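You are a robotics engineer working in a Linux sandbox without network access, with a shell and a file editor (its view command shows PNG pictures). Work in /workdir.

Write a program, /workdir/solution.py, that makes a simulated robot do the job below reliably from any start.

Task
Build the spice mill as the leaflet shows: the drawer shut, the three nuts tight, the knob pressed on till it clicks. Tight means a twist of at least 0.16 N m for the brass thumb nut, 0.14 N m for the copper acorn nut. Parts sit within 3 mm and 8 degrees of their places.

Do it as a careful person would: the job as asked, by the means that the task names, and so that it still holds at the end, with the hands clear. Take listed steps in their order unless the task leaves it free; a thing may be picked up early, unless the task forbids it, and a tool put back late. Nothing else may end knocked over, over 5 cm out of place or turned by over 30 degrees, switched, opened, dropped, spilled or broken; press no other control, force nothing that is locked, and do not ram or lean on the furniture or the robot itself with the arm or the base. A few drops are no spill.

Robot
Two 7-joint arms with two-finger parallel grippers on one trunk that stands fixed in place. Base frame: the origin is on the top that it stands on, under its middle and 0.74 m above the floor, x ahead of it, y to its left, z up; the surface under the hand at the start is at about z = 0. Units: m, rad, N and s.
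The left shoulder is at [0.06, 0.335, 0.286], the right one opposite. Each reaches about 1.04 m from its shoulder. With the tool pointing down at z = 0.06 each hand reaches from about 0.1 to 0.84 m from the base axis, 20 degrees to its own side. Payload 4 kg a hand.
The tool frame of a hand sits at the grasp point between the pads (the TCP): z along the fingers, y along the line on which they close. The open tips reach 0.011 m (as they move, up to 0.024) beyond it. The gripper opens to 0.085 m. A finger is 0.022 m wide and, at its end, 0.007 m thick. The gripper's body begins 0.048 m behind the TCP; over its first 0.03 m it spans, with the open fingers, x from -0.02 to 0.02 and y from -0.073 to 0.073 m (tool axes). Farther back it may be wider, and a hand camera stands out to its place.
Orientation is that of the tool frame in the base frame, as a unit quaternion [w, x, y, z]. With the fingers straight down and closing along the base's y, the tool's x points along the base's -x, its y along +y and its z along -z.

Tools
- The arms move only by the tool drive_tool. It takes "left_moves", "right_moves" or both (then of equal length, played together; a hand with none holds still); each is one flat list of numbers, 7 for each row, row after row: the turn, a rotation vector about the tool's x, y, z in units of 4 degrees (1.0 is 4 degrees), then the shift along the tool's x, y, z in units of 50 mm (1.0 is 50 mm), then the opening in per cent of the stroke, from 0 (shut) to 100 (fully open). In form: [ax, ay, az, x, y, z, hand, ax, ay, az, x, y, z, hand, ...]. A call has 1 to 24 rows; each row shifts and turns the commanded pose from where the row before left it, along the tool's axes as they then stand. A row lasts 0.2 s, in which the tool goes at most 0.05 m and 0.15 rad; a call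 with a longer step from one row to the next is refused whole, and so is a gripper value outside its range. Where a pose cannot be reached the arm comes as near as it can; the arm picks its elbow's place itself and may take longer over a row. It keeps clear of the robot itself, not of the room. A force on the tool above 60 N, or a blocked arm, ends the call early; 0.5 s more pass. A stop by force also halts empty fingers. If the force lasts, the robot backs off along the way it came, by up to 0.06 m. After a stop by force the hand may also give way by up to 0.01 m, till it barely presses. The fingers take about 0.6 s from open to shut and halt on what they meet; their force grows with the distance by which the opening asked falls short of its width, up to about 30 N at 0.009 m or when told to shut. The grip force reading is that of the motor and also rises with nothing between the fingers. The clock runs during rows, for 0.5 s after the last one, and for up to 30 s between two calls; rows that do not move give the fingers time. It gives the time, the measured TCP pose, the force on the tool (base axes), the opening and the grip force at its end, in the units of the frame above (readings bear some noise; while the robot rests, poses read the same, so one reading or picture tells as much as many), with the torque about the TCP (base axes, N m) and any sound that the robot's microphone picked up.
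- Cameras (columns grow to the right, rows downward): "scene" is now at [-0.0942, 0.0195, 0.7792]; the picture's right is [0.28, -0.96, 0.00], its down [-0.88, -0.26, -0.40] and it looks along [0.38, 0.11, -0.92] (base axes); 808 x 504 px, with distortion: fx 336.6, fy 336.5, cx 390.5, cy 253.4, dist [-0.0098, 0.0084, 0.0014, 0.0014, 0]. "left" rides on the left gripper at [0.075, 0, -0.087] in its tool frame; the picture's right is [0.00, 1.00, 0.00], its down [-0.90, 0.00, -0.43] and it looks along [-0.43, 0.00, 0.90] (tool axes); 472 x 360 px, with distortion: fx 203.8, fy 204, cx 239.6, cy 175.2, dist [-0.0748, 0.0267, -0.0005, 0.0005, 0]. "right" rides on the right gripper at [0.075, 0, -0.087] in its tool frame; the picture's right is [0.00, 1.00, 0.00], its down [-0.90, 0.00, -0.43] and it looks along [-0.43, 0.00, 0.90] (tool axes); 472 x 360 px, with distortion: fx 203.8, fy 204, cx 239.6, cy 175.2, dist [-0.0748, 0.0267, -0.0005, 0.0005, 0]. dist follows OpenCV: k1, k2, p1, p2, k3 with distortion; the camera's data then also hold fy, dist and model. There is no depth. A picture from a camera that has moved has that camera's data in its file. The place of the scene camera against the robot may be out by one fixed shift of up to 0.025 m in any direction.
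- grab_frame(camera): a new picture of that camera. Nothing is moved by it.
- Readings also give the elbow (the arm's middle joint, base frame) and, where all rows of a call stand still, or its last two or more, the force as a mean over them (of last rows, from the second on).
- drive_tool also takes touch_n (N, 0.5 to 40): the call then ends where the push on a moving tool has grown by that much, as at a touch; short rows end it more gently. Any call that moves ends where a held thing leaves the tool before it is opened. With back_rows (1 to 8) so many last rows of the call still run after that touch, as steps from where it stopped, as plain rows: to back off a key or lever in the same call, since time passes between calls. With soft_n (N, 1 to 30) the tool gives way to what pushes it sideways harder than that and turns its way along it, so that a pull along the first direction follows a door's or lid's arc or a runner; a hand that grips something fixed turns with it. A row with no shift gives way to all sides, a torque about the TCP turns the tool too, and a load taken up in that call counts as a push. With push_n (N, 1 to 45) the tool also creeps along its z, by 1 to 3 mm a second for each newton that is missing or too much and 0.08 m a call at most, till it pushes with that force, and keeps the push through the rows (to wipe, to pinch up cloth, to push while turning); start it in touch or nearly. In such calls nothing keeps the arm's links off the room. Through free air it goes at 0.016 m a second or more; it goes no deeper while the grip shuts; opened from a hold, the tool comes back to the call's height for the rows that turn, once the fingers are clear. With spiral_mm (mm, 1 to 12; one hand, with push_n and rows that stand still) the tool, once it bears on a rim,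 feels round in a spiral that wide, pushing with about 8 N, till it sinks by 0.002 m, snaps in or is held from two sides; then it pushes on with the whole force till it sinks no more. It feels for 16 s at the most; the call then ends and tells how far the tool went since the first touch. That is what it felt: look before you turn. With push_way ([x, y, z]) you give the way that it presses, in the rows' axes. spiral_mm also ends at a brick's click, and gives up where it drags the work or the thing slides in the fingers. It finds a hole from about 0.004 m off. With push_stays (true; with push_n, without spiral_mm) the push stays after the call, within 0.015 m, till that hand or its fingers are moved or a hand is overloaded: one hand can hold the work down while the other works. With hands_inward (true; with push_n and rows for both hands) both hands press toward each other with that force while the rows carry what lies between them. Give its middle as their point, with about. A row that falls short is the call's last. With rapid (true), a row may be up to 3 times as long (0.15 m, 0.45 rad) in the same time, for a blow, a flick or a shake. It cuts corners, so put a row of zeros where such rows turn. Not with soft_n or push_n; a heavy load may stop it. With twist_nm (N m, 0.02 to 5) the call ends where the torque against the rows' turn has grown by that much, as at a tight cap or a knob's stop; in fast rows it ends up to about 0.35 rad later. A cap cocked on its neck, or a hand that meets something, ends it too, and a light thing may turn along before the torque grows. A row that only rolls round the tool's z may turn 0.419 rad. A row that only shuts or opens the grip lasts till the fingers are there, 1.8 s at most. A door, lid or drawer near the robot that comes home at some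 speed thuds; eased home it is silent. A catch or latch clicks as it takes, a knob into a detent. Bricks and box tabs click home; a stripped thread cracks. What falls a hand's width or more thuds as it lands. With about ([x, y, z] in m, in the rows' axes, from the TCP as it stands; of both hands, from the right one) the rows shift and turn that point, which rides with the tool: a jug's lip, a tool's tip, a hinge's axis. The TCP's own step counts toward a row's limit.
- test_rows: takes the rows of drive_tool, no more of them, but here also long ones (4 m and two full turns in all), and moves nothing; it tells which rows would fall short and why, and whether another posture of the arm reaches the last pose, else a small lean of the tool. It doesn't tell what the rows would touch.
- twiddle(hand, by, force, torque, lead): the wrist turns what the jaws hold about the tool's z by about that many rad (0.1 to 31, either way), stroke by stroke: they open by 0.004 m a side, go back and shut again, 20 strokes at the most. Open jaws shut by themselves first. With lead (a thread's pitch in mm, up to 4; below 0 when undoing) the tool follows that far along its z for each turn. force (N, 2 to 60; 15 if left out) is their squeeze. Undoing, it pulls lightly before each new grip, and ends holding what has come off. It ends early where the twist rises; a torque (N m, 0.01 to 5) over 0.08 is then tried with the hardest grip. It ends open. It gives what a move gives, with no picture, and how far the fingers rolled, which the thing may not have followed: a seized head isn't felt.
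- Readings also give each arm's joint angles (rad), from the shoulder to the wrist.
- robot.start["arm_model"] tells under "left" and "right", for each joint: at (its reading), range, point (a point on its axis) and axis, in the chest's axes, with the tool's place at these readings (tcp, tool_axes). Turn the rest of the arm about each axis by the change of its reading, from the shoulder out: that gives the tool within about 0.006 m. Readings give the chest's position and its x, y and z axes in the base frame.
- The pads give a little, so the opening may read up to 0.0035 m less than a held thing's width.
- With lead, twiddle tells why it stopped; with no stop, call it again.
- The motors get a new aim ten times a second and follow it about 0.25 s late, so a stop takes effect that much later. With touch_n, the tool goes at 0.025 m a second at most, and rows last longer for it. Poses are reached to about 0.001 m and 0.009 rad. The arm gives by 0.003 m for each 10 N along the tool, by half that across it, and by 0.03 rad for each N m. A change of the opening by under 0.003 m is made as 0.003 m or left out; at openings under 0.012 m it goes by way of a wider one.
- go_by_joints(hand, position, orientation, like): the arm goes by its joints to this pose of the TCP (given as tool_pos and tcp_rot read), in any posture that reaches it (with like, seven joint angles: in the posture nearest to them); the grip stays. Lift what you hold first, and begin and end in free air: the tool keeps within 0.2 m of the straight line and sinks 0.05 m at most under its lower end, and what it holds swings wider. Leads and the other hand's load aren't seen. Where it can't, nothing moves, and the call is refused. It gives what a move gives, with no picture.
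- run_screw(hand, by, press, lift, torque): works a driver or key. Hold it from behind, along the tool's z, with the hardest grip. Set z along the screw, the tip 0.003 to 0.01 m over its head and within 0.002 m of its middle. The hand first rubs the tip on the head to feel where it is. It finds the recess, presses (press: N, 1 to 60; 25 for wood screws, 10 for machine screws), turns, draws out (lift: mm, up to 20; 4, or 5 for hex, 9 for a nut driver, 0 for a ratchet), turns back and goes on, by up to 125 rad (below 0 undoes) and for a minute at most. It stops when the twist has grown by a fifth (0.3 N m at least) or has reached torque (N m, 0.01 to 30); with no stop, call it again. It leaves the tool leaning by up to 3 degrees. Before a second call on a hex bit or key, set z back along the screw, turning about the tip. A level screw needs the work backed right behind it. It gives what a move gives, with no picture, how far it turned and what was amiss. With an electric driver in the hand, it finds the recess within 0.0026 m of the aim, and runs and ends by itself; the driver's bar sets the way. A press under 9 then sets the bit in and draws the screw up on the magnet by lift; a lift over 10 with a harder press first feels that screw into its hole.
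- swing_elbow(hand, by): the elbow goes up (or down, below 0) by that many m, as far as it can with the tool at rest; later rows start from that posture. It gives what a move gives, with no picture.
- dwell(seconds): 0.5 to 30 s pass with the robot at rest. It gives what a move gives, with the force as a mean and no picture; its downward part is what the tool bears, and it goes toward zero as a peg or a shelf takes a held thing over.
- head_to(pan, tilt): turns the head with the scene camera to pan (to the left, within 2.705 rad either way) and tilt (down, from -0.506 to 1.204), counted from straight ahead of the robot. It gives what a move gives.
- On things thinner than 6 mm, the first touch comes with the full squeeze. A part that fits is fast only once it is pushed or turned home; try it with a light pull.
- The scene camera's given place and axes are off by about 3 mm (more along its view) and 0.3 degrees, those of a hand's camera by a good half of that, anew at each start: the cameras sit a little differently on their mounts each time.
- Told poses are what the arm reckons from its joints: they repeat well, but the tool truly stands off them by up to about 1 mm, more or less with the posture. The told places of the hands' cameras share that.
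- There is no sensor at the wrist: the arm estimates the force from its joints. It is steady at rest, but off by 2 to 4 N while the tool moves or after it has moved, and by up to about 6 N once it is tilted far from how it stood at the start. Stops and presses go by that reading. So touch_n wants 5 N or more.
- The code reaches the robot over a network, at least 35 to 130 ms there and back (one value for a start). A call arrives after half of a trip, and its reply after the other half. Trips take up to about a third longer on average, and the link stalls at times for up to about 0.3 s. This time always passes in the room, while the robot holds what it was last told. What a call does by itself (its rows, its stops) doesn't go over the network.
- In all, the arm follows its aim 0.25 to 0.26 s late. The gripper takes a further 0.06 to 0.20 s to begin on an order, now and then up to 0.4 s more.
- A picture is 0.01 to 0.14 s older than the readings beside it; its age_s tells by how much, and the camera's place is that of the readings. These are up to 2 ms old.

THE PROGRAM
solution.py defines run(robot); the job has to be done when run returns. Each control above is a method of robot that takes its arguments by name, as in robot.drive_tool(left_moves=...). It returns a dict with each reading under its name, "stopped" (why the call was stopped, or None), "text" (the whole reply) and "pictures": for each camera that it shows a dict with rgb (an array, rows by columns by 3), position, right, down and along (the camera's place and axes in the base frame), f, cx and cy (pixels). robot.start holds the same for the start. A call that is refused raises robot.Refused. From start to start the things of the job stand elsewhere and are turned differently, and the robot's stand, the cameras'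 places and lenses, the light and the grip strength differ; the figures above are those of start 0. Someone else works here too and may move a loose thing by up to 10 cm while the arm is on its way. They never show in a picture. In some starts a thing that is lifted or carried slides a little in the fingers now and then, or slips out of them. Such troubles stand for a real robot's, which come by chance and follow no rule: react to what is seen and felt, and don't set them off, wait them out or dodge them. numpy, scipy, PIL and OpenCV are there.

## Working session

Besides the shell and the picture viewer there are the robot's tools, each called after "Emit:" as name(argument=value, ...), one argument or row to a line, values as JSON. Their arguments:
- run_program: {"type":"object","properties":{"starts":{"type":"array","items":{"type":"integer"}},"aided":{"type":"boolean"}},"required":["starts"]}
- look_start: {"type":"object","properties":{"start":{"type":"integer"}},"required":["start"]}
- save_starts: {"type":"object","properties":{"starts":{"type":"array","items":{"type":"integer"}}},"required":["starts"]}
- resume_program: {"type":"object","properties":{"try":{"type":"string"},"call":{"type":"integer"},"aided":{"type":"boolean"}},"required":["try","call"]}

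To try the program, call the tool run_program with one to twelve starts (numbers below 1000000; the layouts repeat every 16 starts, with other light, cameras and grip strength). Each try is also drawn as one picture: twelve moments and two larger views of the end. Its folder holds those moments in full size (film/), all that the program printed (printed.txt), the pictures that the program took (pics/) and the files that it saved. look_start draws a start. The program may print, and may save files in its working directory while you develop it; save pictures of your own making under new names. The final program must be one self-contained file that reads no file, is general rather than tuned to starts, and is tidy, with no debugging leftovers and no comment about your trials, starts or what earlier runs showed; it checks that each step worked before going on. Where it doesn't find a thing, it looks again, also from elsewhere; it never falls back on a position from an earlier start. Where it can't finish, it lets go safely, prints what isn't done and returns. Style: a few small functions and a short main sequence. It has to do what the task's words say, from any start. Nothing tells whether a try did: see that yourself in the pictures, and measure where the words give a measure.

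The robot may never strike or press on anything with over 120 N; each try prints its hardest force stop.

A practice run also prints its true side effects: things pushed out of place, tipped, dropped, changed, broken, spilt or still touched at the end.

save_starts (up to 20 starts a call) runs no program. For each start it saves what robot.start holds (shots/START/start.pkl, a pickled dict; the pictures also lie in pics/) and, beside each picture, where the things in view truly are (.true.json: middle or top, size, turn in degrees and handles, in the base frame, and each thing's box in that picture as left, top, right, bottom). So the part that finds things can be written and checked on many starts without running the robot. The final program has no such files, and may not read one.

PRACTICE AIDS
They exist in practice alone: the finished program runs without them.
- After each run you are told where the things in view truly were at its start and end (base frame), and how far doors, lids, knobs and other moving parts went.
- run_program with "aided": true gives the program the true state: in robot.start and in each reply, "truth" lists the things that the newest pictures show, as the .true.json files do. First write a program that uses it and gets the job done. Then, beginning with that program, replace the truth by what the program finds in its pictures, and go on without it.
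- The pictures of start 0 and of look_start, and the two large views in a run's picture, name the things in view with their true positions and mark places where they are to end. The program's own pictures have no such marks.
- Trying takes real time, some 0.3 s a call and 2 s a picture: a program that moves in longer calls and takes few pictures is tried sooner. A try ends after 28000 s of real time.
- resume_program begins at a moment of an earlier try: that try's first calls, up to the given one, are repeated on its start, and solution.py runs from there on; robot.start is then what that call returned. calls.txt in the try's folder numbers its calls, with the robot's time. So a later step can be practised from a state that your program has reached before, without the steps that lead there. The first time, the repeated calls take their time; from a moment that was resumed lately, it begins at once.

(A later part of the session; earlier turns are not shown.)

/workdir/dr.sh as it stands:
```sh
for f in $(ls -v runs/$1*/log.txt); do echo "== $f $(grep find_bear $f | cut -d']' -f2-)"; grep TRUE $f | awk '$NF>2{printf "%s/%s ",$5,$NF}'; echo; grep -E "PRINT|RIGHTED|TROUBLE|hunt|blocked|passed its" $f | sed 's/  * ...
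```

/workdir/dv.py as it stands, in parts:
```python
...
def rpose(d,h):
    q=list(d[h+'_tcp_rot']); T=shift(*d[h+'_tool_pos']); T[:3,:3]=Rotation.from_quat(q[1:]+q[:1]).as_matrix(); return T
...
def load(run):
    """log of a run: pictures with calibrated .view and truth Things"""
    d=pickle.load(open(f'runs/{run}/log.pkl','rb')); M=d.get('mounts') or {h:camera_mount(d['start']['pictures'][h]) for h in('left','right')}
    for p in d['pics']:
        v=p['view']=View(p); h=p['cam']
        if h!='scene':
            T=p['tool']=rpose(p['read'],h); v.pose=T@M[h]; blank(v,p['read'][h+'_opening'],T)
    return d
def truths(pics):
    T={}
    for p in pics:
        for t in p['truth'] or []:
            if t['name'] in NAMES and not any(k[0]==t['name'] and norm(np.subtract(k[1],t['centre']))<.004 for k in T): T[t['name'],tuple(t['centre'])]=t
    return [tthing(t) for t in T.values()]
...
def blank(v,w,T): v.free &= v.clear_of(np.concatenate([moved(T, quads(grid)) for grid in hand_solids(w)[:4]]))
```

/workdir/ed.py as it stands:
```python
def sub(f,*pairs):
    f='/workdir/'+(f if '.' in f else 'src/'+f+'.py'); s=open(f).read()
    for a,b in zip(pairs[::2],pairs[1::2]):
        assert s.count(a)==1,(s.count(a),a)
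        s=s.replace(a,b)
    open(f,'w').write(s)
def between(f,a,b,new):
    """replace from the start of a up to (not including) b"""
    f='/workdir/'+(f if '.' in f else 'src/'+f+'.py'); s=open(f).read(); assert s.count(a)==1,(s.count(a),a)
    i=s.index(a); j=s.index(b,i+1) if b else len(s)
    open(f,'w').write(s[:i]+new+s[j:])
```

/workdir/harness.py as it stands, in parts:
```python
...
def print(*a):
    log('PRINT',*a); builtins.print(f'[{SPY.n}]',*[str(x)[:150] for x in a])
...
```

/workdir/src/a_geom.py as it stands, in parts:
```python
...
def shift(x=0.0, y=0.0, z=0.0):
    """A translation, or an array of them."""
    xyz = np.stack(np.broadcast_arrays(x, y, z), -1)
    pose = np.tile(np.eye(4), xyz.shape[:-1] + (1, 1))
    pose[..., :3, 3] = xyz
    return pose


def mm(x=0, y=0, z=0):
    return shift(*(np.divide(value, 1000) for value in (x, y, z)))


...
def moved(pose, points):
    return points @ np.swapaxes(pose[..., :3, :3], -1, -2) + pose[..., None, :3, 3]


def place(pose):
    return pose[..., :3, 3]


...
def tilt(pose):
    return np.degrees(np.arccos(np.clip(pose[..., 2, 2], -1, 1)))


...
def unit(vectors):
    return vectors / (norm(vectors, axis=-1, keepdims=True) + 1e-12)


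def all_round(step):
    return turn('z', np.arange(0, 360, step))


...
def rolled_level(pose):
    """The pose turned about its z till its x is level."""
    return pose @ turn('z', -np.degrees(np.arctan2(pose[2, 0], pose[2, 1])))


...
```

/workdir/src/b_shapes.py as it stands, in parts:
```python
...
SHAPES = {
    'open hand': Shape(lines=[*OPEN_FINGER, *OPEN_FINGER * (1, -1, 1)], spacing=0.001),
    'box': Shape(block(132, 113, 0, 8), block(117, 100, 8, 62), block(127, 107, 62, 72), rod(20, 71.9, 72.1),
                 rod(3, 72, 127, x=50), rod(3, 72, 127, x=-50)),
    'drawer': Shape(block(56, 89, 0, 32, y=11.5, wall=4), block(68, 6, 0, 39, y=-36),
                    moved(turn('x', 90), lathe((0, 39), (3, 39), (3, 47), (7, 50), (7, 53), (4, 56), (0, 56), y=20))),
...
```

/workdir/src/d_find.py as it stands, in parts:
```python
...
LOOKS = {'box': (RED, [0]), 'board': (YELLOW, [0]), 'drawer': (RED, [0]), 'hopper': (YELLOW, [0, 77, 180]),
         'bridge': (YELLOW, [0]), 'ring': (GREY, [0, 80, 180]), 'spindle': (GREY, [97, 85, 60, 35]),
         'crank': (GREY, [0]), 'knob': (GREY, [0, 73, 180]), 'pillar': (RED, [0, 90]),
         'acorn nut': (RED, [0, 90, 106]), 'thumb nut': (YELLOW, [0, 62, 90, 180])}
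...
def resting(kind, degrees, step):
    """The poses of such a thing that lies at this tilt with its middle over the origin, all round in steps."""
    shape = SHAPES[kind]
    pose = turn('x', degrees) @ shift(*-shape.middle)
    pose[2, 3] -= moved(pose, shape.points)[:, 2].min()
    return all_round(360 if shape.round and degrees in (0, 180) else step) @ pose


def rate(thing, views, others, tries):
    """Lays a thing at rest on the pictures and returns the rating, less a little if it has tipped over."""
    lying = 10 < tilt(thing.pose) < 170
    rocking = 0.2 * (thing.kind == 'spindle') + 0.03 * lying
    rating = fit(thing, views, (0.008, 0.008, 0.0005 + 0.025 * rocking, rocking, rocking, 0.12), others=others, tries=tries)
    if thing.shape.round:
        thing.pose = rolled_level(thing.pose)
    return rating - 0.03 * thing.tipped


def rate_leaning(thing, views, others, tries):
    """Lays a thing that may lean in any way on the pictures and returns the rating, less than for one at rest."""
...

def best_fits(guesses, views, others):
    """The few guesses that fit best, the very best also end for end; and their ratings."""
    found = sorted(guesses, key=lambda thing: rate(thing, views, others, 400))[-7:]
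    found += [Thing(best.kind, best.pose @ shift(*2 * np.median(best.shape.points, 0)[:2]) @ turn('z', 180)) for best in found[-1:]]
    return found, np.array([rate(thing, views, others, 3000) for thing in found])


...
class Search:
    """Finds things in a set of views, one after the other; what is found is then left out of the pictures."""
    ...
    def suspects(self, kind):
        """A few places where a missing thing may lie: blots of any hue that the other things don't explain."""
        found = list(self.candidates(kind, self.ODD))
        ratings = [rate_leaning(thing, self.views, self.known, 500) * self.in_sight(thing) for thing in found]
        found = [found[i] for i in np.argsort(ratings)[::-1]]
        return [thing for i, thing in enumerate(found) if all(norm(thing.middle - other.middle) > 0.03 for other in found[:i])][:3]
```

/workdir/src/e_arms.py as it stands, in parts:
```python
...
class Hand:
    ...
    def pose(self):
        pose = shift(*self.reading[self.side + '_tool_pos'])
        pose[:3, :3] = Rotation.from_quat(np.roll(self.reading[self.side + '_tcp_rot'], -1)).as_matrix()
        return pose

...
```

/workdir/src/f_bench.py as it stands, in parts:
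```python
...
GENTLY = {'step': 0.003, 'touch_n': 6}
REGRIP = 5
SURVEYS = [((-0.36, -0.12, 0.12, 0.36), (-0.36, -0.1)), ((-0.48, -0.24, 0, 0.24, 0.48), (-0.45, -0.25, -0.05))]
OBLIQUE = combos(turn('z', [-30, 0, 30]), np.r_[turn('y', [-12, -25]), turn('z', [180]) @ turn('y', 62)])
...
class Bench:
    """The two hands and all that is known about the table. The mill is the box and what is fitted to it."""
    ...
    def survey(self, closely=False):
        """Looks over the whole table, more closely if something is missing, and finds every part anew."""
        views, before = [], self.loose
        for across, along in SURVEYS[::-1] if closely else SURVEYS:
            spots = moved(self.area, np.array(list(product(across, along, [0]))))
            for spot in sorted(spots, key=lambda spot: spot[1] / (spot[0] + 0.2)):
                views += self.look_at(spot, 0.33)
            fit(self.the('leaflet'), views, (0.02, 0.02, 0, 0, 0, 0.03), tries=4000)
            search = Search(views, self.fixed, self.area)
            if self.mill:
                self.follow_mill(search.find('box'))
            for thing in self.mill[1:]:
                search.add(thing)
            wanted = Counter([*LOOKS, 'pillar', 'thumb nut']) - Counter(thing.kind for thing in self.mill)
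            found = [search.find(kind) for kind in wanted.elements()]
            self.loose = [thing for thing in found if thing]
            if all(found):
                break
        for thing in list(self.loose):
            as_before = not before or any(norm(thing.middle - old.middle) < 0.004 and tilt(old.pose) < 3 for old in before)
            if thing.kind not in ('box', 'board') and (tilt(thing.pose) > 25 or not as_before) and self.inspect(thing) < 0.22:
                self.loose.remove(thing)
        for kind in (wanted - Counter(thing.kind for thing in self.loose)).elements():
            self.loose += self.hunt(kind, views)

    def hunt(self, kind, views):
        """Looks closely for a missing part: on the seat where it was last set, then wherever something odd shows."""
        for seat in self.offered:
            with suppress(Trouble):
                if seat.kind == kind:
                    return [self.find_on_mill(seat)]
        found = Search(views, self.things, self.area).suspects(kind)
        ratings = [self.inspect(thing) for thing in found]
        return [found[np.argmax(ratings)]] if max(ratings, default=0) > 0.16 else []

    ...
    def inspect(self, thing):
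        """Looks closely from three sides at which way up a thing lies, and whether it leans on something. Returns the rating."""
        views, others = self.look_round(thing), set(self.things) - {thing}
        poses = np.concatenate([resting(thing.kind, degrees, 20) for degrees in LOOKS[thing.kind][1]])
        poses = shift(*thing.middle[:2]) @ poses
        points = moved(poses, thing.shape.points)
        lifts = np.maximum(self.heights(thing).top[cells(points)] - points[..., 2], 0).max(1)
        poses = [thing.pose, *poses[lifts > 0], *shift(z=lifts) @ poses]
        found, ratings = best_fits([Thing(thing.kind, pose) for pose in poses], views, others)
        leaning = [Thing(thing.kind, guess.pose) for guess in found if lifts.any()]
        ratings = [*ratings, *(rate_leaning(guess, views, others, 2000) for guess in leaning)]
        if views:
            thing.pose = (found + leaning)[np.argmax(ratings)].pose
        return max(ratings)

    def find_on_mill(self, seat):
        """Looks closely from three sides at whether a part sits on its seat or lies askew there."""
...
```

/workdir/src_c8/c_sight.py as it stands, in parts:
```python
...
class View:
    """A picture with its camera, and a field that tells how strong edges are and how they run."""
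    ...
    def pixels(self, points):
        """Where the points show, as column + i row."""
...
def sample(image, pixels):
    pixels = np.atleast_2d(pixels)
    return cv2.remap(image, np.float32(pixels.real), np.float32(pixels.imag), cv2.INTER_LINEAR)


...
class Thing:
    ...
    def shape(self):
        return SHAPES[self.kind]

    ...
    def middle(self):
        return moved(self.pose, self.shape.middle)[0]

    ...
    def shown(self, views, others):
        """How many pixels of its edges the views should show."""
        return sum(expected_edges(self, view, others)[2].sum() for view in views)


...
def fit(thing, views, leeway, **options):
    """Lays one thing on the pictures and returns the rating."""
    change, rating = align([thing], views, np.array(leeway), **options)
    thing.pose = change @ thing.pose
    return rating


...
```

```bash
cd /workdir && sh dr.sh 038; grep -H "inspect thumb" runs/038*/log.txt | sed 's/  */ /g' | cut -c1-130; python sp.py 038 64:70:thumb 64:71:thumb 64:72:thumb 65:77:thumb 65:78:thumb 65:80:thumb 66:62:thumb 66:63:thumb 66:64:thumb 66:111:thumb 66:112:thumb 66:113:thumb
```

```text
== runs/038_start64/log.txt 
spindle/97 crank/90 thumb/180 knob/147 
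[471 p78] hunt bridge ['err [ 0.3 -0.3 -0. ] yaw 179.6 tilt 2.7/0']
[500 p83] hunt crank ['err [358. 144.2 126.4] yaw -4.7 tilt 0.0/90']
[689 p111] PRINT knob no grip on the knob suits its seat
[884 p149] hunt bridge ['err [ 0.1 -0.5 -0. ] yaw -0.5 tilt 2.7/0']
[906 p154] hunt crank []
[982 p165] RIGHTED knob err [ 0.2 -0.5 -0.4]
[982 p165] PRINT crank missing crank
[982 p165] PRINT FAILED crank
[1020 p169] RIGHTED bridge err [-0.1 0.3 0. ] yaw 179.4
== runs/038_start65/log.txt 
spindle/97 pillar/37 thumb/180 thumb/180 acorn/105 knob/72 
[539 p87] hunt pillar ['err [ 74.3 -296.7 -13. ] tilt 72.3/0']
[601 p96] RIGHTED acorn nut err [-1. -0.4 0. ]
[674 p107] RIGHTED knob err [-1.3 0.1 -0.4]
[674 p107] PRINT pillar the pillar cannot be gripped where it lies
[674 p107] PRINT FAILED pillar
[711 p111] RIGHTED bridge err [-1.5 0.8 0. ] yaw -0.7
== runs/038_start66/log.txt 
spindle/97 ring/180 thumb/88 thumb/62 acorn/105 knob/72 
[75 p12] DROP TROUBLE the crank is no longer where it was
[541 p82] RIGHTED acorn nut err [ 0.7 0.7 -0. ]
[623 p93] RIGHTED thumb nut err [-0.7 0.1 -0.4]
[645 p95] PRINT thumb nut the fingers did not close on the thumb nut
[776 p117] RIGHTED thumb nut err [-1.4 1.9 -2.4] tilt 0.0/62
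[851 p128] RIGHTED knob err [ 0.3 0.1 -0.4]
[906 p136] PRINT ring the ring is no longer where it was
[1017 p154] RIGHTED bridge err [0.5 1.2 0. ] yaw -0.4
== runs/038_start69/log.txt 
spindle/97 bridge/84 pillar/90 pillar/90 crank/6 knob/73 
[72 p12] DROP TROUBLE the acorn nut is no longer where it was
[461 p77] hunt bridge ['err [ 0.2 0.6 -1.2] yaw 0.3 tilt 12.0/84']
[531 p87] RIGHTED knob err [-0.4 2.3 -0.4]
[577 p94] RIGHTED pillar err [-0.4 -1. -1. ] tilt 88.7/90
[624 p101] RIGHTED pillar err [0.1 1.3 1.5] tilt 90.2/90
[651 p105] RIGHTED crank err [-0.3 0.9 -0. ] yaw -0.2
[656 p106] PRINT bridge the bridge is no longer where it was
[850 p144] hunt bridge ['err [-0.2 2. -0.9] yaw 180.1 tilt 11.7/84']
[862 p146] PRINT bridge the fingers did not close on the bridge
[1092 p192] hunt bridge ['err [ 79.2 -141.3 -19.1] yaw -26.6 tilt 6.3/85']
[1129 p199] hunt knob ['err [193. 255.7 53.6] tilt 59.8/0']
[1161 p206] hunt acorn nut ['err [-0. 0.3 -0.1]']
[1179 p208] PRINT bridge the fingers did not close on the bridge
[1179 p208] PRINT FAILED bridge
== runs/038_start73/log.txt 
spindle/92 pillar/90 pillar/90 acorn/105 knob/73 
[511 p82] hunt bridge ['err [-0.4 -0.2 -0.2] yaw 179.7 tilt 1.1/0']
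[511 p82] PRINT acorn nut the acorn nut cannot be gripped where it lies
[511 p82] PRINT FAILED acorn nut
[584 p93] RIGHTED knob err [ 0.2 0.1 -0.4]
[622 p100] RIGHTED pillar err [-0.4 -0.3 -1.6] tilt 90.0/90
[666 p107] RIGHTED pillar err [-0.4 -1. -0.7]
[699 p111] RIGHTED bridge err [ 0.1 -0.2 0. ] yaw 179.6
== runs/038_start79/log.txt 
spindle/97 pillar/90 knob/72 
[154 p19] DROP TROUBLE the pillar cannot be gripped where it lies
[203 p23] DROP TROUBLE the fingers met something on their way to the crank
[505 p80] hunt acorn nut ['err [-0.1 0.9 0.2]']
[601 p91] RIGHTED knob err [-0.8 0.1 -0.4]
[666 p98] RIGHTED pillar err [-0.5 0.3 0.3]
[701 p102] RIGHTED bridge err [-1.3 0.1 -0. ] yaw -0.4
runs/038_start64/log.txt:[428 743s p70] inspect thumb nut tilt 0 r 0.49 err [0.9 0.4 0.2]
runs/038_start64/log.txt:[443 776s p72] inspect thumb nut tilt 0 r 0.41 err [ 0.1 0. -1.5] tilt 0.0/180
runs/038_start65/log.txt:[75 175s p14] inspect thumb nut tilt 0 r 0.44 err [-0.9 0.1 0.1]
runs/038_start65/log.txt:[485 887s p78] inspect thumb nut tilt 0 r 0.46 err [-1.1 0.8 -1.6] tilt 0.0/180
runs/038_start65/log.txt:[506 932s p81] inspect thumb nut tilt 0 r 0.47 err [-1.1 0.3 -1.8] tilt 0.0/180
runs/038_start66/log.txt:[397 690s p61] inspect thumb nut tilt 62 r 0.35 err [ 0.8 -0.9 1.2] tilt 62.3/62
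runs/038_start66/log.txt:[410 711s p64] inspect thumb nut tilt 0 r 0.31 err [-0.3 -1.4 0.6] tilt 0.0/88
runs/038_start66/log.txt:[594 1024s p89] inspect thumb nut tilt 0 r 0.48 err [1.1 0.3 0.4]
runs/038_start66/log.txt:[747 1314s p113] inspect thumb nut tilt 0 r 0.33 err [-0.5 -1.6 0.3] tilt 0.0/80
runs/038_start69/log.txt:[430 778s p70] inspect thumb nut tilt 0 r 0.55 err [-1.3 -0.6 -0.9]
runs/038_start69/log.txt:[435 787s p71] inspect thumb nut tilt 0 r 0.48 err [-1.3 -0.9 -0.6]
runs/038_start69/log.txt:[829 1524s p139] inspect thumb nut tilt 0 r 0.49 err [-1.7 -0.9 0.1]
runs/038_start73/log.txt:[459 812s p73] inspect thumb nut tilt 0 r 0.42 err [-1.1 -0.5 -0.3]
runs/038_start73/log.txt:[475 836s p76] inspect thumb nut tilt 0 r 0.46 err [ 0.1 0.6 -0.3]
runs/038_start79/log.txt:[429 760s p68] inspect thumb nut tilt 0 r 0.46 err [ 0.6 1.2 -0.7]
runs/038_start79/log.txt:[443 785s p71] inspect thumb nut tilt 0 r 0.52 err [ 0.3 0.5 -0.2]
```

View /workdir/v/sp.png

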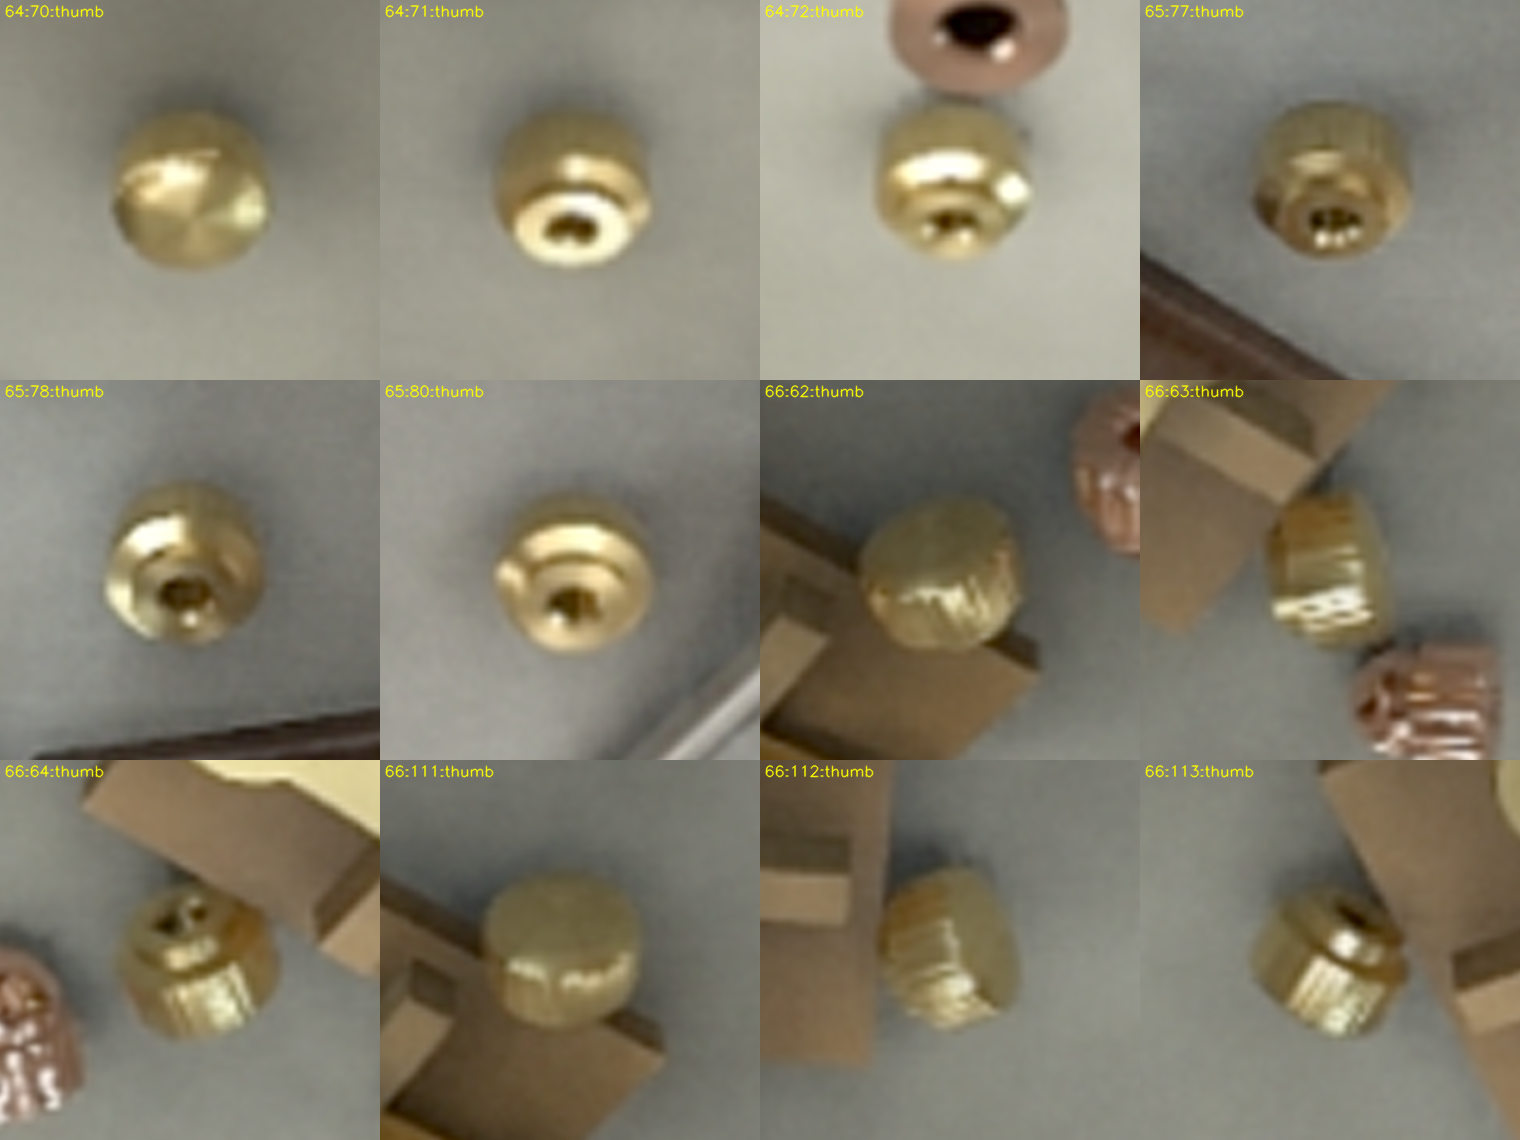

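```bash
cd /workdir && cat > t48.py <<'EOF'
"""collect inspections into insp.pkl (views, things, truth)"""
from dv import *
import re
out=[]
for r in sorted(sum([glob.glob(f'runs/{a}*/log.pkl') for a in sys.argv[1:]],[])):
    log=open(r[:-3]+'txt').read()
    if ' inspect ' not in log or 'start63' in r: continue
    d=pickle.load(open(r,'rb')); P=d['pics']
    if not P[-1]['truth']: continue
    for m in re.finditer(r'p(\d+)\]   inspect (\w+(?: nut)?) tilt',log):
        i,kind=int(m[1]),m[2]; Q=[p for p in P[i-2:i+1] if 'look_round' in p['why']]
        if not Q: continue
        X=[rpose(p['read'],p['cam']) for p in Q]; C=[place(x@d['mounts'][p['cam']]@shift(z=.19)) for x,p in zip(X,Q)]
        keep=[k for k in range(len(Q)) if norm(C[k]-C[-1])<.01]; Q=[Q[k] for k in keep]; X=[X[k] for k in keep]
        pics=[({k:p[k] for k in('rgb','right','down','along','position','f','fy','cx','cy','dist')},x,d['mounts'][p['cam']],p['read'][p['cam']+'_opening']) for p,x in zip(Q,X)]
        out.append(dict(name=f'{r[5:-8]} p{i}',kind=kind,pics=pics,things=Q[0]['things'],c=C[-1],truth=[(t.kind,t.pose) for t in truths(Q)]))
pickle.dump(out,open('insp.pkl','wb')); print(len(out),Counter(o['kind'] for o in out),Counter(len(o['pics']) for o in out))
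EOF
python t48.py 032 033 034 038
cat > ins.py <<'EOF'
from dv import *
CASES=pickle.load(open('insp.pkl','rb'))
def case(o):
    V=[]
    for p,X,M,w in o['pics']:
        v=View(p); v.pose=X@M; blank(v,w,X); V.append(v)
    B=Bench.__new__(Bench); B.fixed=[]; B.mill=[]; B.loose=[Thing(a,b) for a,b,c in o['things']]; B.look_round=lambda t:V
    t=min([t for t in B.loose if t.kind==o['kind'] and norm(t.middle-o['c'])<.01],key=lambda t:norm(t.middle-o['c']),default=None)
    if not t: t=Thing(o['kind'],shift(*o['c'])@shift(*-SHAPES[o['kind']].middle))
    T=min([Thing(k,p) for k,p in o['truth'] if k==o['kind']],key=lambda x:norm(x.middle-o['c']),default=None)
    if T and norm(T.middle-o['c'])>.04: T=None
    return B,V,t,T
EOF
cat > t49.py <<'EOF'
from ins import *
for o in CASES:
    if o['kind']!='thumb nut': continue
    B,V,t,T=case(o)
    if not T: continue
    others=set(B.things)-{t}; s=''
    for deg in LOOKS[t.kind][1]:
        f,r=best_fits([Thing(t.kind,shift(*t.middle[:2])@p) for p in resting(t.kind,deg,20)],V,others); b=f[r.argmax()]
        s+=f' | {deg}: {r.max()+.03*b.tipped:.2f} {b.shown(V,others):.0f}'
    print(o['name'],len(V),f'{tilt(T.pose):.0f}',s)
EOF
python t49.py
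```

```text
221 Counter({'spindle': 70, 'knob': 30, 'thumb nut': 24, 'pillar': 23, 'bridge': 21, 'acorn nut': 18, 'crank': 13, 'ring': 12, 'drawer': 6, 'hopper': 4}) Counter({3: 171, 2: 36, 1: 14})
032_start37 p103 3 0  | 0: 0.46 240 | 62: 0.34 272 | 90: 0.29 323 | 180: 0.23 439
032_start44 p87 3 0  | 0: 0.48 249 | 62: 0.33 266 | 90: 0.31 313 | 180: 0.33 420
032_start46 p97 3 0  | 0: 0.39 238 | 62: 0.26 270 | 90: 0.24 318 | 180: 0.28 434
032_start47 p123 3 0  | 0: 0.55 239 | 62: 0.43 270 | 90: 0.38 315 | 180: 0.31 432
033_start40 p43 3 0  | 0: 0.48 241 | 62: 0.36 276 | 90: 0.35 320 | 180: 0.29 436
033_start46 p65 3 0  | 0: 0.41 238 | 62: 0.29 286 | 90: 0.29 319 | 180: 0.29 431
034_start54 p11 3 0  | 0: 0.45 232 | 62: 0.33 273 | 90: 0.30 310 | 180: 0.30 425
034_start54 p29 3 0  | 0: 0.46 232 | 62: 0.33 256 | 90: 0.31 308 | 180: 0.31 427
038_start64 p70 2 0  | 0: 0.49 161 | 62: 0.46 187 | 90: 0.35 227 | 180: 0.26 293
038_start64 p72 2 180  | 0: 0.41 187 | 62: 0.38 184 | 90: 0.30 213 | 180: 0.38 263
038_start65 p14 3 0  | 0: 0.44 152 | 62: 0.36 145 | 90: 0.34 161 | 180: 0.22 346
038_start65 p78 2 180  | 0: 0.45 176 | 62: 0.37 163 | 90: 0.32 189 | 180: 0.35 283
038_start65 p81 3 180  | 0: 0.45 240 | 62: 0.34 270 | 90: 0.28 316 | 180: 0.40 435
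038_start66 p61 3 62  | 0: 0.31 238 | 62: 0.38 271 | 90: 0.21 317 | 180: 0.21 426
038_start66 p64 3 88  | 0: 0.24 197 | 62: 0.24 270 | 90: 0.32 313 | 180: 0.14 391
038_start66 p89 3 0  | 0: 0.48 242 | 62: 0.35 277 | 90: 0.35 318 | 180: 0.26 439
038_start66 p113 3 80  | 0: 0.27 211 | 62: 0.28 286 | 90: 0.33 312 | 180: 0.17 428
038_start69 p70 3 0  | 0: 0.55 241 | 62: 0.39 268 | 90: 0.37 316 | 180: 0.38 438
038_start69 p71 1 0  | 0: 0.48 81 | 62: 0.47 97 | 90: 0.44 95 | 180: 0.34 148
038_start69 p139 1 0  | 0: 0.49 81 | 62: 0.47 98 | 90: 0.45 95 | 180: 0.35 148
038_start73 p73 1 0  | 0: 0.38 42 | 62: 0.39 77 | 90: 0.35 68 | 180: 0.26 94
038_start73 p76 2 0  | 0: 0.44 163 | 62: 0.41 172 | 90: 0.34 194 | 180: 0.31 307
038_start79 p68 3 0  | 0: 0.45 266 | 62: 0.34 310 | 90: 0.27 323 | 180: 0.28 411
038_start79 p71 3 0  | 0: 0.52 241 | 62: 0.36 273 | 90: 0.35 322 | 180: 0.30 437
```

```bash
cd /workdir && cat > t49.py <<'EOF'
from ins import *
from multiprocessing import Pool
def hole(thing,V):
    out=[]
    for v in V:
        facing=-unit(moved(inv(thing.pose),place(v.pose))[0])[2]
        if facing>0.25:
            inner,outer=(sample(v.colour[...,0],v.pixels(place(thing.pose@all_round(20)@mm(r)))) for r in (1.5,5.5))
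            out.append(np.median(outer)-np.percentile(inner,25))
    return np.round(out,2)
def one(o):
    B,V,t,T=case(o)
    if not T: return ''
    others=set(B.things)-{t}; s=''
    for deg in LOOKS[t.kind][1]:
        f,r=best_fits([Thing(t.kind,shift(*t.middle[:2])@p) for p in resting(t.kind,deg,20)],V,others); b=f[r.argmax()]
        s+=f' | {deg}: {r.max()+.03*b.tipped:.2f} {hole(b,V)}'
    return f"{o['name'][9:]} {t.kind[:5]} {len(V)} {tilt(T.pose):.0f} {s}"
print(*Pool(2).map(one,sorted([o for o in CASES if o['kind'] in sys.argv[1:]],key=lambda o:o['kind'])),sep='\n')
EOF
python t49.py 'thumb nut' 'acorn nut' | sed 's/  */ /g'
```

```text
41 p81 acorn 3 0 | 0: 0.30 [] | 90: 0.17 [0.06] | 106: 0.18 [0.12]
54 p120 acorn 3 105 | 0: 0.24 [] | 90: 0.33 [-0.02 0.17] | 106: 0.34 [0.66 0.56]
54 p133 acorn 3 105 | 0: 0.21 [] | 90: 0.33 [-0.22] | 106: 0.33 [0.21]
64 p68 acorn 1 0 | 0: 0.32 [] | 90: 0.24 [] | 106: 0.25 [-0.38]
65 p76 acorn 2 105 | 0: 0.17 [] | 90: 0.29 [] | 106: 0.32 []
65 p94 acorn 3 0 | 0: 0.42 [] | 90: 0.23 [0.03] | 106: 0.26 [-0.09]
66 p58 acorn 3 105 | 0: 0.21 [] | 90: 0.30 [-0.11] | 106: 0.35 [0.71]
66 p71 acorn 3 105 | 0: 0.19 [] | 90: 0.29 [0.16] | 106: 0.32 [0.82]
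66 p78 acorn 3 0 | 0: 0.36 [] | 90: 0.27 [-0.2] | 106: 0.28 [-0.12]
69 p67 acorn 2 0 | 0: 0.43 [] | 90: 0.28 [] | 106: 0.27 []

69 p201 acorn 2 0 | 0: 0.43 [] | 90: 0.26 [] | 106: 0.26 []


73 p70 acorn 2 105 | 0: 0.23 [] | 90: 0.32 [0.16] | 106: 0.38 [0.64]
79 p74 acorn 3 0 | 0: 0.34 [] | 90: 0.22 [-0.18] | 106: 0.22 [0.17]


37 p103 thumb 3 0 | 0: 0.46 [] | 62: 0.34 [] | 90: 0.29 [0.03] | 180: 0.23 [0.08 0.05 0.05]
44 p87 thumb 3 0 | 0: 0.48 [] | 62: 0.33 [] | 90: 0.31 [0.] | 180: 0.33 [ 0.04 -0.15 -0.1 ]
46 p97 thumb 3 0 | 0: 0.39 [] | 62: 0.26 [] | 90: 0.24 [0.01] | 180: 0.28 [ 0.1 -0.25 -0.13]
47 p123 thumb 3 0 | 0: 0.55 [] | 62: 0.43 [] | 90: 0.38 [0.02] | 180: 0.31 [-0.03 0.13 0.04]
40 p43 thumb 3 0 | 0: 0.48 [] | 62: 0.36 [] | 90: 0.35 [0.] | 180: 0.29 [ 0.04 -0.1 -0.06]
46 p65 thumb 3 0 | 0: 0.41 [] | 62: 0.29 [] | 90: 0.29 [0.02] | 180: 0.29 [ 0.07 -0.24 -0.14]
54 p11 thumb 3 0 | 0: 0.45 [] | 62: 0.33 [] | 90: 0.30 [-0.1] | 180: 0.30 [ 0.03 -0.01 -0.03]
54 p29 thumb 3 0 | 0: 0.46 [] | 62: 0.33 [] | 90: 0.31 [0.01] | 180: 0.31 [-0. 0.01 0.01]
64 p70 thumb 2 0 | 0: 0.49 [] | 62: 0.46 [] | 90: 0.35 [0.07] | 180: 0.26 [0.12 0.02]
64 p72 thumb 2 180 | 0: 0.41 [] | 62: 0.38 [] | 90: 0.30 [0.05] | 180: 0.38 [1.36 0.78]
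65 p14 thumb 3 0 | 0: 0.44 [] | 62: 0.36 [] | 90: 0.34 [] | 180: 0.22 [ 0.25 0.3 -0.07]
65 p78 thumb 2 180 | 0: 0.45 [] | 62: 0.37 [] | 90: 0.32 [] | 180: 0.35 [0.57 0.79]
65 p81 thumb 3 180 | 0: 0.45 [] | 62: 0.34 [] | 90: 0.28 [-0.42] | 180: 0.40 [0.58 1.06 1.35]
66 p61 thumb 3 62 | 0: 0.31 [] | 62: 0.38 [] | 90: 0.21 [0.14] | 180: 0.21 [ 0.06 -0.05 0.01]
66 p64 thumb 3 88 | 0: 0.24 [] | 62: 0.24 [] | 90: 0.32 [0.41] | 180: 0.14 [-0.44 0.27 -0.52]
66 p89 thumb 3 0 | 0: 0.48 [] | 62: 0.35 [] | 90: 0.35 [-0.] | 180: 0.26 [-0.01 -0.17 0.37]
66 p113 thumb 3 80 | 0: 0.27 [] | 62: 0.28 [] | 90: 0.33 [0.45] | 180: 0.17 [ 0.02 -0.09 -0.57]
69 p70 thumb 3 0 | 0: 0.55 [] | 62: 0.39 [] | 90: 0.37 [0.01] | 180: 0.38 [ 0.01 -0.17 -0.16]
69 p71 thumb 1 0 | 0: 0.48 [] | 62: 0.47 [] | 90: 0.44 [] | 180: 0.34 [-0.05]
69 p139 thumb 1 0 | 0: 0.49 [] | 62: 0.47 [] | 90: 0.45 [] | 180: 0.35 [-0.07]
73 p73 thumb 1 0 | 0: 0.38 [] | 62: 0.39 [] | 90: 0.35 [] | 180: 0.26 [-0.13]
73 p76 thumb 2 0 | 0: 0.44 [] | 62: 0.41 [] | 90: 0.34 [] | 180: 0.31 [0.01 0.04]
79 p68 thumb 3 0 | 0: 0.45 [] | 62: 0.34 [-0.07] | 90: 0.27 [0.01] | 180: 0.28 [ 0.01 -0.29 0.02]
79 p71 thumb 3 0 | 0: 0.52 [] | 62: 0.36 [] | 90: 0.35 [0.05] | 180: 0.30 [ 0.16 0.01 -0.02]
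```

```bash
cd /workdir && cp -r src src_c9 && python - <<'EOF'
from ed import *
between('d_find','def rate(thing, views, others, tries):','def best_fits','''def plausibility(thing, views):
    """A little off the rating if the thing has tipped over; but more on to it if close views show a nut's dark hole."""
    darkness = []
    for view in views if 'nut' in thing.kind else []:
        eye = moved(inv(thing.pose), place(view.pose))[0]
        if norm(eye) < 0.25 and unit(eye)[2] < -0.25:
            hole, rim = (sample(view.colour[..., 0], view.pixels(place(thing.pose @ all_round(20) @ mm(r)))) for r in (1.5, 5.5))
            darkness.append(np.median(rim) - np.percentile(hole, 25))
    return 0.3 * np.clip(np.mean(darkness or 0) - 0.1, 0, 0.6) - 0.03 * thing.tipped


def rate(thing, views, others, tries, leaning=False):
    """Lays a thing on the pictures and returns the rating. It is at rest on something level, unless it is leaning."""
    rocking = 0.2 * (thing.kind == 'spindle') + 0.03 * (10 < tilt(thing.pose) < 170)
    leeways = [(0.008, 0.008, 0.0005 + 0.025 * rocking, rocking, rocking, 0.12)]
    if leaning:
        leeways = np.outer((1, 1, 0.5), np.repeat([0.004, min(0.25, 0.006 / thing.shape.radius)], 3))
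    ratings = [fit(thing, views, leeway, others=others, tries=tries) for leeway in leeways]
    if thing.shape.round:
        thing.pose = rolled_level(thing.pose)
    return ratings[-1] + plausibility(thing, views) - 0.03 * leaning


''')
sub('d_find',"rate_leaning(thing, self.views, self.known, 500)","rate(thing, self.views, self.known, 500, leaning=True)",
"'bridge': (YELLOW, [0]),","'bridge': (YELLOW, [0, 90]),","'crank': (GREY, [0]),","'crank': (GREY, [0, 90, 270]),")
sub('f_bench',"rate_leaning(guess, views, others, 2000)","rate(guess, views, others, 2000, leaning=True)")
EOF
cat > t47.py <<'EOF'
"""replay all inspections"""
from ins import *
from multiprocessing import Pool
def one(o):
    B,V,t,T=case(o); t0=time.time(); a=tilt(t.pose); rt=B.inspect(t)
    if T: e=1000*norm(t.middle-T.middle); dt=abs(tilt(t.pose)-tilt(T.pose))
    return rt,not T or e>2.5 or min(dt,abs(180-dt) if t.kind=='pillar' else 99)>8,f"{o['name']} {t.kind} n{len(V)} {rt:.2f} shown {t.shown(V,B.things):.0f}/{t.shown(V,[]):.0f} "+(f'err {e:.1f} tilt {a:.0f}>{tilt(t.pose):.0f}/{tilt(T.pose):.0f}' if T else f'no truth {t.middle.round(2)}')+f' {time.time()-t0:.0f}s'
R=Pool(2).map(one,[o for o in CASES if o['kind'] in sys.argv[1:] or len(sys.argv)<2],1)
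print(len(R),np.sort([r[0] for r in R if not r[1]])[:30].round(2)); print(*[r[2] for r in R if r[1] and r[0]>.15 or not r[1] and r[0]<0.25],sep='\n')
EOF
time python t47.py
```

```text
221 [0.25 0.25 0.26 0.26 0.27 0.27 0.27 0.29 0.29 0.3  0.3  0.31 0.31 0.31 0.31 0.31 0.31 0.32 0.32 0.32 0.32 0.32 0.32 0.32 0.32 0.33 0.33 0.33 0.33 0.33]
032_start34 p10 spindle n3 0.35 shown 804/840 err 3.7 tilt 99>101/97 2s
032_start40 p10 spindle n3 0.32 shown 860/860 err 2.9 tilt 99>99/97 2s
032_start47 p45 spindle n3 0.37 shown 878/878 err 4.6 tilt 98>99/97 1s
032_start47 p60 spindle n3 0.37 shown 835/835 err 2.7 tilt 98>100/97 1s
032_start51 p9 spindle n2 0.35 shown 569/569 err 2.8 tilt 96>99/97 1s
032_start56 p10 spindle n3 0.30 shown 859/859 err 2.6 tilt 96>100/97 2s
032_start56 p33 spindle n3 0.33 shown 869/869 err 2.5 tilt 102>101/97 2s
033_start31 p10 spindle n3 0.30 shown 877/877 err 3.1 tilt 101>93/97 2s
033_start31 p25 spindle n3 0.31 shown 881/881 err 2.5 tilt 102>94/97 2s
033_start34 p10 spindle n3 0.35 shown 804/840 err 3.5 tilt 98>101/97 2s
033_start40 p10 spindle n3 0.16 shown 724/724 no truth [0.1  0.16 0.06] 1s
033_start40 p13 knob n3 0.20 shown 333/333 no truth [0.24 0.11 0.01] 0s
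033_start56 p32 knob n3 0.19 shown 334/334 no truth [0.24 0.11 0.01] 0s
034_start50 p10 spindle n3 0.29 shown 819/855 err 3.6 tilt 97>102/97 2s
034_start50 p29 drawer n1 0.33 shown 732/764 err 2.5 tilt 0>6/5 1s
034_start50 p32 spindle n3 0.31 shown 827/863 err 3.5 tilt 100>101/97 2s
034_start57 p10 spindle n3 0.32 shown 858/858 err 2.7 tilt 92>91/92 2s
038_start64 p61 crank n3 0.25 shown 1035/1035 err 0.7 tilt 0>90/90 1s
038_start64 p64 knob n3 0.32 shown 328/333 err 7.3 tilt 72>73/147 0s
038_start64 p68 acorn nut n1 0.40 shown 114/114 err 2.9 tilt 0>120/0 0s
038_start64 p83 crank n2 0.38 shown 0/0 no truth [0.57 0.02 0.13] 1s
038_start64 p90 knob n3 0.34 shown 319/319 err 5.6 tilt 0>72/147 0s
038_start64 p97 knob n3 0.29 shown 323/323 err 7.1 tilt 0>73/147 0s
038_start64 p140 crank n3 0.17 shown 1249/1249 no truth [ 0.35 -0.01  0.03] 2s
038_start65 p87 pillar n3 0.18 shown 176/435 no truth [ 0.41 -0.29  0.01] 1s
038_start65 p87 pillar n3 0.18 shown 176/435 no truth [ 0.41 -0.29  0.01] 1s
038_start66 p11 spindle n3 0.33 shown 831/860 err 2.5 tilt 98>99/97 2s
038_start66 p43 spindle n3 0.31 shown 871/871 err 2.9 tilt 98>100/97 2s
038_start66 p113 thumb nut n3 0.40 shown 312/312 err 1.2 tilt 61>89/80 1s
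038_start66 p150 spindle n3 0.33 shown 862/862 err 3.4 tilt 98>100/97 2s
038_start69 p11 spindle n3 0.34 shown 761/871 err 2.5 tilt 97>98/97 2s
038_start69 p65 pillar n1 0.29 shown 132/132 err 4.1 tilt 90>90/90 0s
038_start69 p74 bridge n3 0.25 shown 1270/1346 err 1.0 tilt 0>86/84 2s
038_start69 p174 knob n2 0.21 shown 230/230 no truth [ 0.24 -0.33  0.01] 0s
038_start69 p183 acorn nut n3 0.28 shown 303/306 no truth [ 0.18 -0.17  0.07] 1s
038_start69 p186 bridge n3 0.16 shown 886/1266 err 12.9 tilt 0>90/85 2s
038_start69 p192 bridge n3 0.19 shown 997/1179 no truth [ 0.46 -0.17  0.01] 2s
038_start69 p194 knob n2 0.20 shown 221/221 no truth [ 0.24 -0.32  0.01] 0s
038_start69 p199 knob n3 0.17 shown 189/329 no truth [0.42 0.09 0.07] 1s
038_start69 p206 acorn nut n3 0.28 shown 226/275 no truth [ 0.46 -0.22  0.01] 1s
038_start79 p11 spindle n3 0.36 shown 840/856 err 2.6 tilt 92>98/97 2s
038_start79 p57 spindle n3 0.34 shown 849/866 err 2.5 tilt 95>98/97 2s
038_start79 p77 acorn nut n3 0.27 shown 308/308 no truth [ 0.62 -0.01  0.08] 1s
038_start79 p80 acorn nut n3 0.15 shown 192/283 no truth [ 0.37 -0.02  0.01] 1s
real	1m49.763s
user	3m30.816s
sys	0m3.429s
```

```bash
cd /workdir && python - <<'EOF'
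from ed import *
between('d_find','def plausibility','def rate(','''def dark_hole(nut, views):
    """How much darker than its rim the nut's hole is, in the close views that should show it."""
    darkness = []
    for view in views:
        eye = moved(inv(nut.pose), place(view.pose))[0]
        if norm(eye) < 0.25 and unit(eye)[2] < -0.25:
            hole, rim = (sample(view.colour[..., 0], view.pixels(place(nut.pose @ all_round(20) @ mm(r)))) for r in (1.5, 5.5))
            darkness.append(np.median(rim) - np.percentile(hole, 25))
    return np.clip(np.mean(darkness or 0) - 0.1, 0, 0.6)


''')
sub('d_find',"    return ratings[-1] + plausibility(thing, views) - 0.03 * leaning\n","""    if thing.kind == 'thumb nut':  # its outline hardly tells which way up it is
        ratings[-1] *= 1 + dark_hole(thing, views)
    return ratings[-1] - 0.03 * thing.tipped - 0.03 * leaning
""","It is at rest on something level, unless it is leaning.","It counts less if it has tipped over or leans on something.",
"[0, 73, 180]","[0, 73, 147, 180]")
sub('f_bench',"""        found = Search(views, self.things, self.area).suspects(kind)
        ratings = [self.inspect(thing) for thing in found]
        return [found[np.argmax(ratings)]] if max(ratings, default=0) > 0.16 else []""",
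"""        found = Search(views, self.things, self.area).suspects(kind)
        ratings = [self.inspect(thing) for thing in found]
        return [found[np.argmax(ratings)]] if max(ratings, default=0) > LIKELY else []""",
"self.inspect(thing) < 0.22","self.inspect(thing) < LIKELY","REGRIP = 5\n","REGRIP, LIKELY = 5, 0.22\n",
"        return max(ratings)\n\n    def find_on_mill","        return max(ratings) * (thing.shown(views, others) > 30)\n\n    def find_on_mill")
EOF
python t47.py 'thumb nut' 'acorn nut' knob crank bridge; cat t30.py t31.py nil.py; ls surv | wc -l
```

```text
106 [0.25 0.25 0.26 0.26 0.27 0.27 0.27 0.29 0.29 0.31 0.31 0.31 0.32 0.32 0.32 0.32 0.33 0.34 0.35 0.35 0.36 0.36 0.37 0.37 0.38 0.38 0.38 0.38 0.38 0.39]
033_start40 p13 knob n3 0.20 shown 333/333 no truth [0.24 0.11 0.01] 0s
033_start56 p32 knob n3 0.19 shown 334/334 no truth [0.24 0.11 0.01] 0s
034_start54 p133 acorn nut n3 0.30 shown 269/269 err 0.7 tilt 90>91/105 0s
038_start64 p61 crank n3 0.25 shown 1035/1035 err 0.7 tilt 0>90/90 1s
038_start64 p140 crank n3 0.17 shown 1249/1249 no truth [ 0.35 -0.01  0.03] 2s
038_start66 p113 thumb nut n3 0.41 shown 312/312 err 1.2 tilt 61>89/80 1s
038_start69 p74 bridge n3 0.25 shown 1270/1346 err 1.0 tilt 0>86/84 2s
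038_start69 p174 knob n2 0.21 shown 230/230 no truth [ 0.24 -0.33  0.01] 0s
038_start69 p183 acorn nut n3 0.15 shown 249/267 no truth [ 0.18 -0.17  0.07] 1s
038_start69 p186 bridge n3 0.16 shown 886/1266 err 12.9 tilt 0>90/85 2s
038_start69 p192 bridge n3 0.19 shown 997/1179 no truth [ 0.46 -0.17  0.01] 3s
038_start69 p194 knob n2 0.20 shown 221/221 no truth [ 0.24 -0.32  0.01] 0s
038_start69 p199 knob n3 0.17 shown 189/329 no truth [0.42 0.09 0.07] 1s
038_start69 p206 acorn nut n3 0.23 shown 226/275 no truth [ 0.46 -0.22  0.01] 1s
038_start79 p77 acorn nut n3 0.24 shown 83/243 no truth [ 0.62 -0.    0.07] 1s
038_start79 p80 acorn nut n3 0.15 shown 192/283 no truth [ 0.37 -0.02  0.01] 1s
# collect surveys with truth
from dv import *
n=0
for r in sorted(sum([glob.glob(f'runs/{a}_*/log.pkl') for a in sys.argv[1:]],[])):
    d=pickle.load(open(r,'rb'))
    if 'mounts' not in d: continue
    I=[i for i,p in enumerate(d['pics']) if p['why'][-2:]==['survey','look_at']]
    for j,G in enumerate(np.split(I,np.flatnonzero(np.diff(I)>1)+1)):
        if len(G)<6 or not d['pics'][G[0]]['truth'] or j>4: continue
        P=[d['pics'][i] for i in (G if 10<len(G)<17 else G[:8])]
        pickle.dump((P,d['mounts'],[(t.kind,t.pose) for t in truths([d['pics'][i] for i in G])]),open(f'surv/{r[5:-8]}_{j}.pkl','wb')); n+=1
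print(n)
# score the search on saved surveys
from dv import *
import dv
from multiprocessing import Pool
if len(sys.argv)>1: exec(open(sys.argv[1]).read(),dv.__dict__)
def one(f):
    P,M,T=pickle.load(open(f,'rb')); T=[Thing(*t) for t in T]; V=[]
    for p in P:
        v=View(p); h=p['cam']; X=rpose(p['read'],h); v.pose=X@M[h]; blank(v,p['read'][h+'_opening'],X); V.append(v)
    fixed=[Thing(k,q) for k,q,_ in P[0]['things'] if k in('robot','leaflet')]; mill=[Thing(k,q) for k,q,m in P[0]['things'] if m]
    fit(fixed[1],V,(0.02,0.02,0,0,0,0.03),tries=4000); S=dv.Search(V,fixed,fixed[1].pose); out=[]
    if mill:
        b=S.find('box'); c=min(b.pose@all_round(180)@inv(mill[0].pose),key=lambda c:abs(heading(c))) if b else SAME
        for t in mill[1:]: t.pose=c@t.pose; S.add(t)
    for k in (Counter([*LOOKS,'pillar','thumb nut'])-Counter(t.kind for t in mill)).elements():
        t=S.find(k); e=min([norm(t.middle-x.middle) for x in T if x.kind==k],default=.999) if t else None
        if not t: out.append(k+' none'+'(unseen)'*(not any(x.kind==k for x in T)))
        elif e>0.008: out.append(f'{k} {1000*e:.0f}')
    return f[5:-4],out
R=Pool(2).map(one,[f'surv/{a}.pkl' for a in sys.argv[2:]] or sorted(glob.glob('surv/*.pkl')),1)
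print(len(R),'surveys,',sum(bool(o) for _,o in R),'bad:',*[f'{f} {o}' for f,o in R if o],sep=' | ')

97
```

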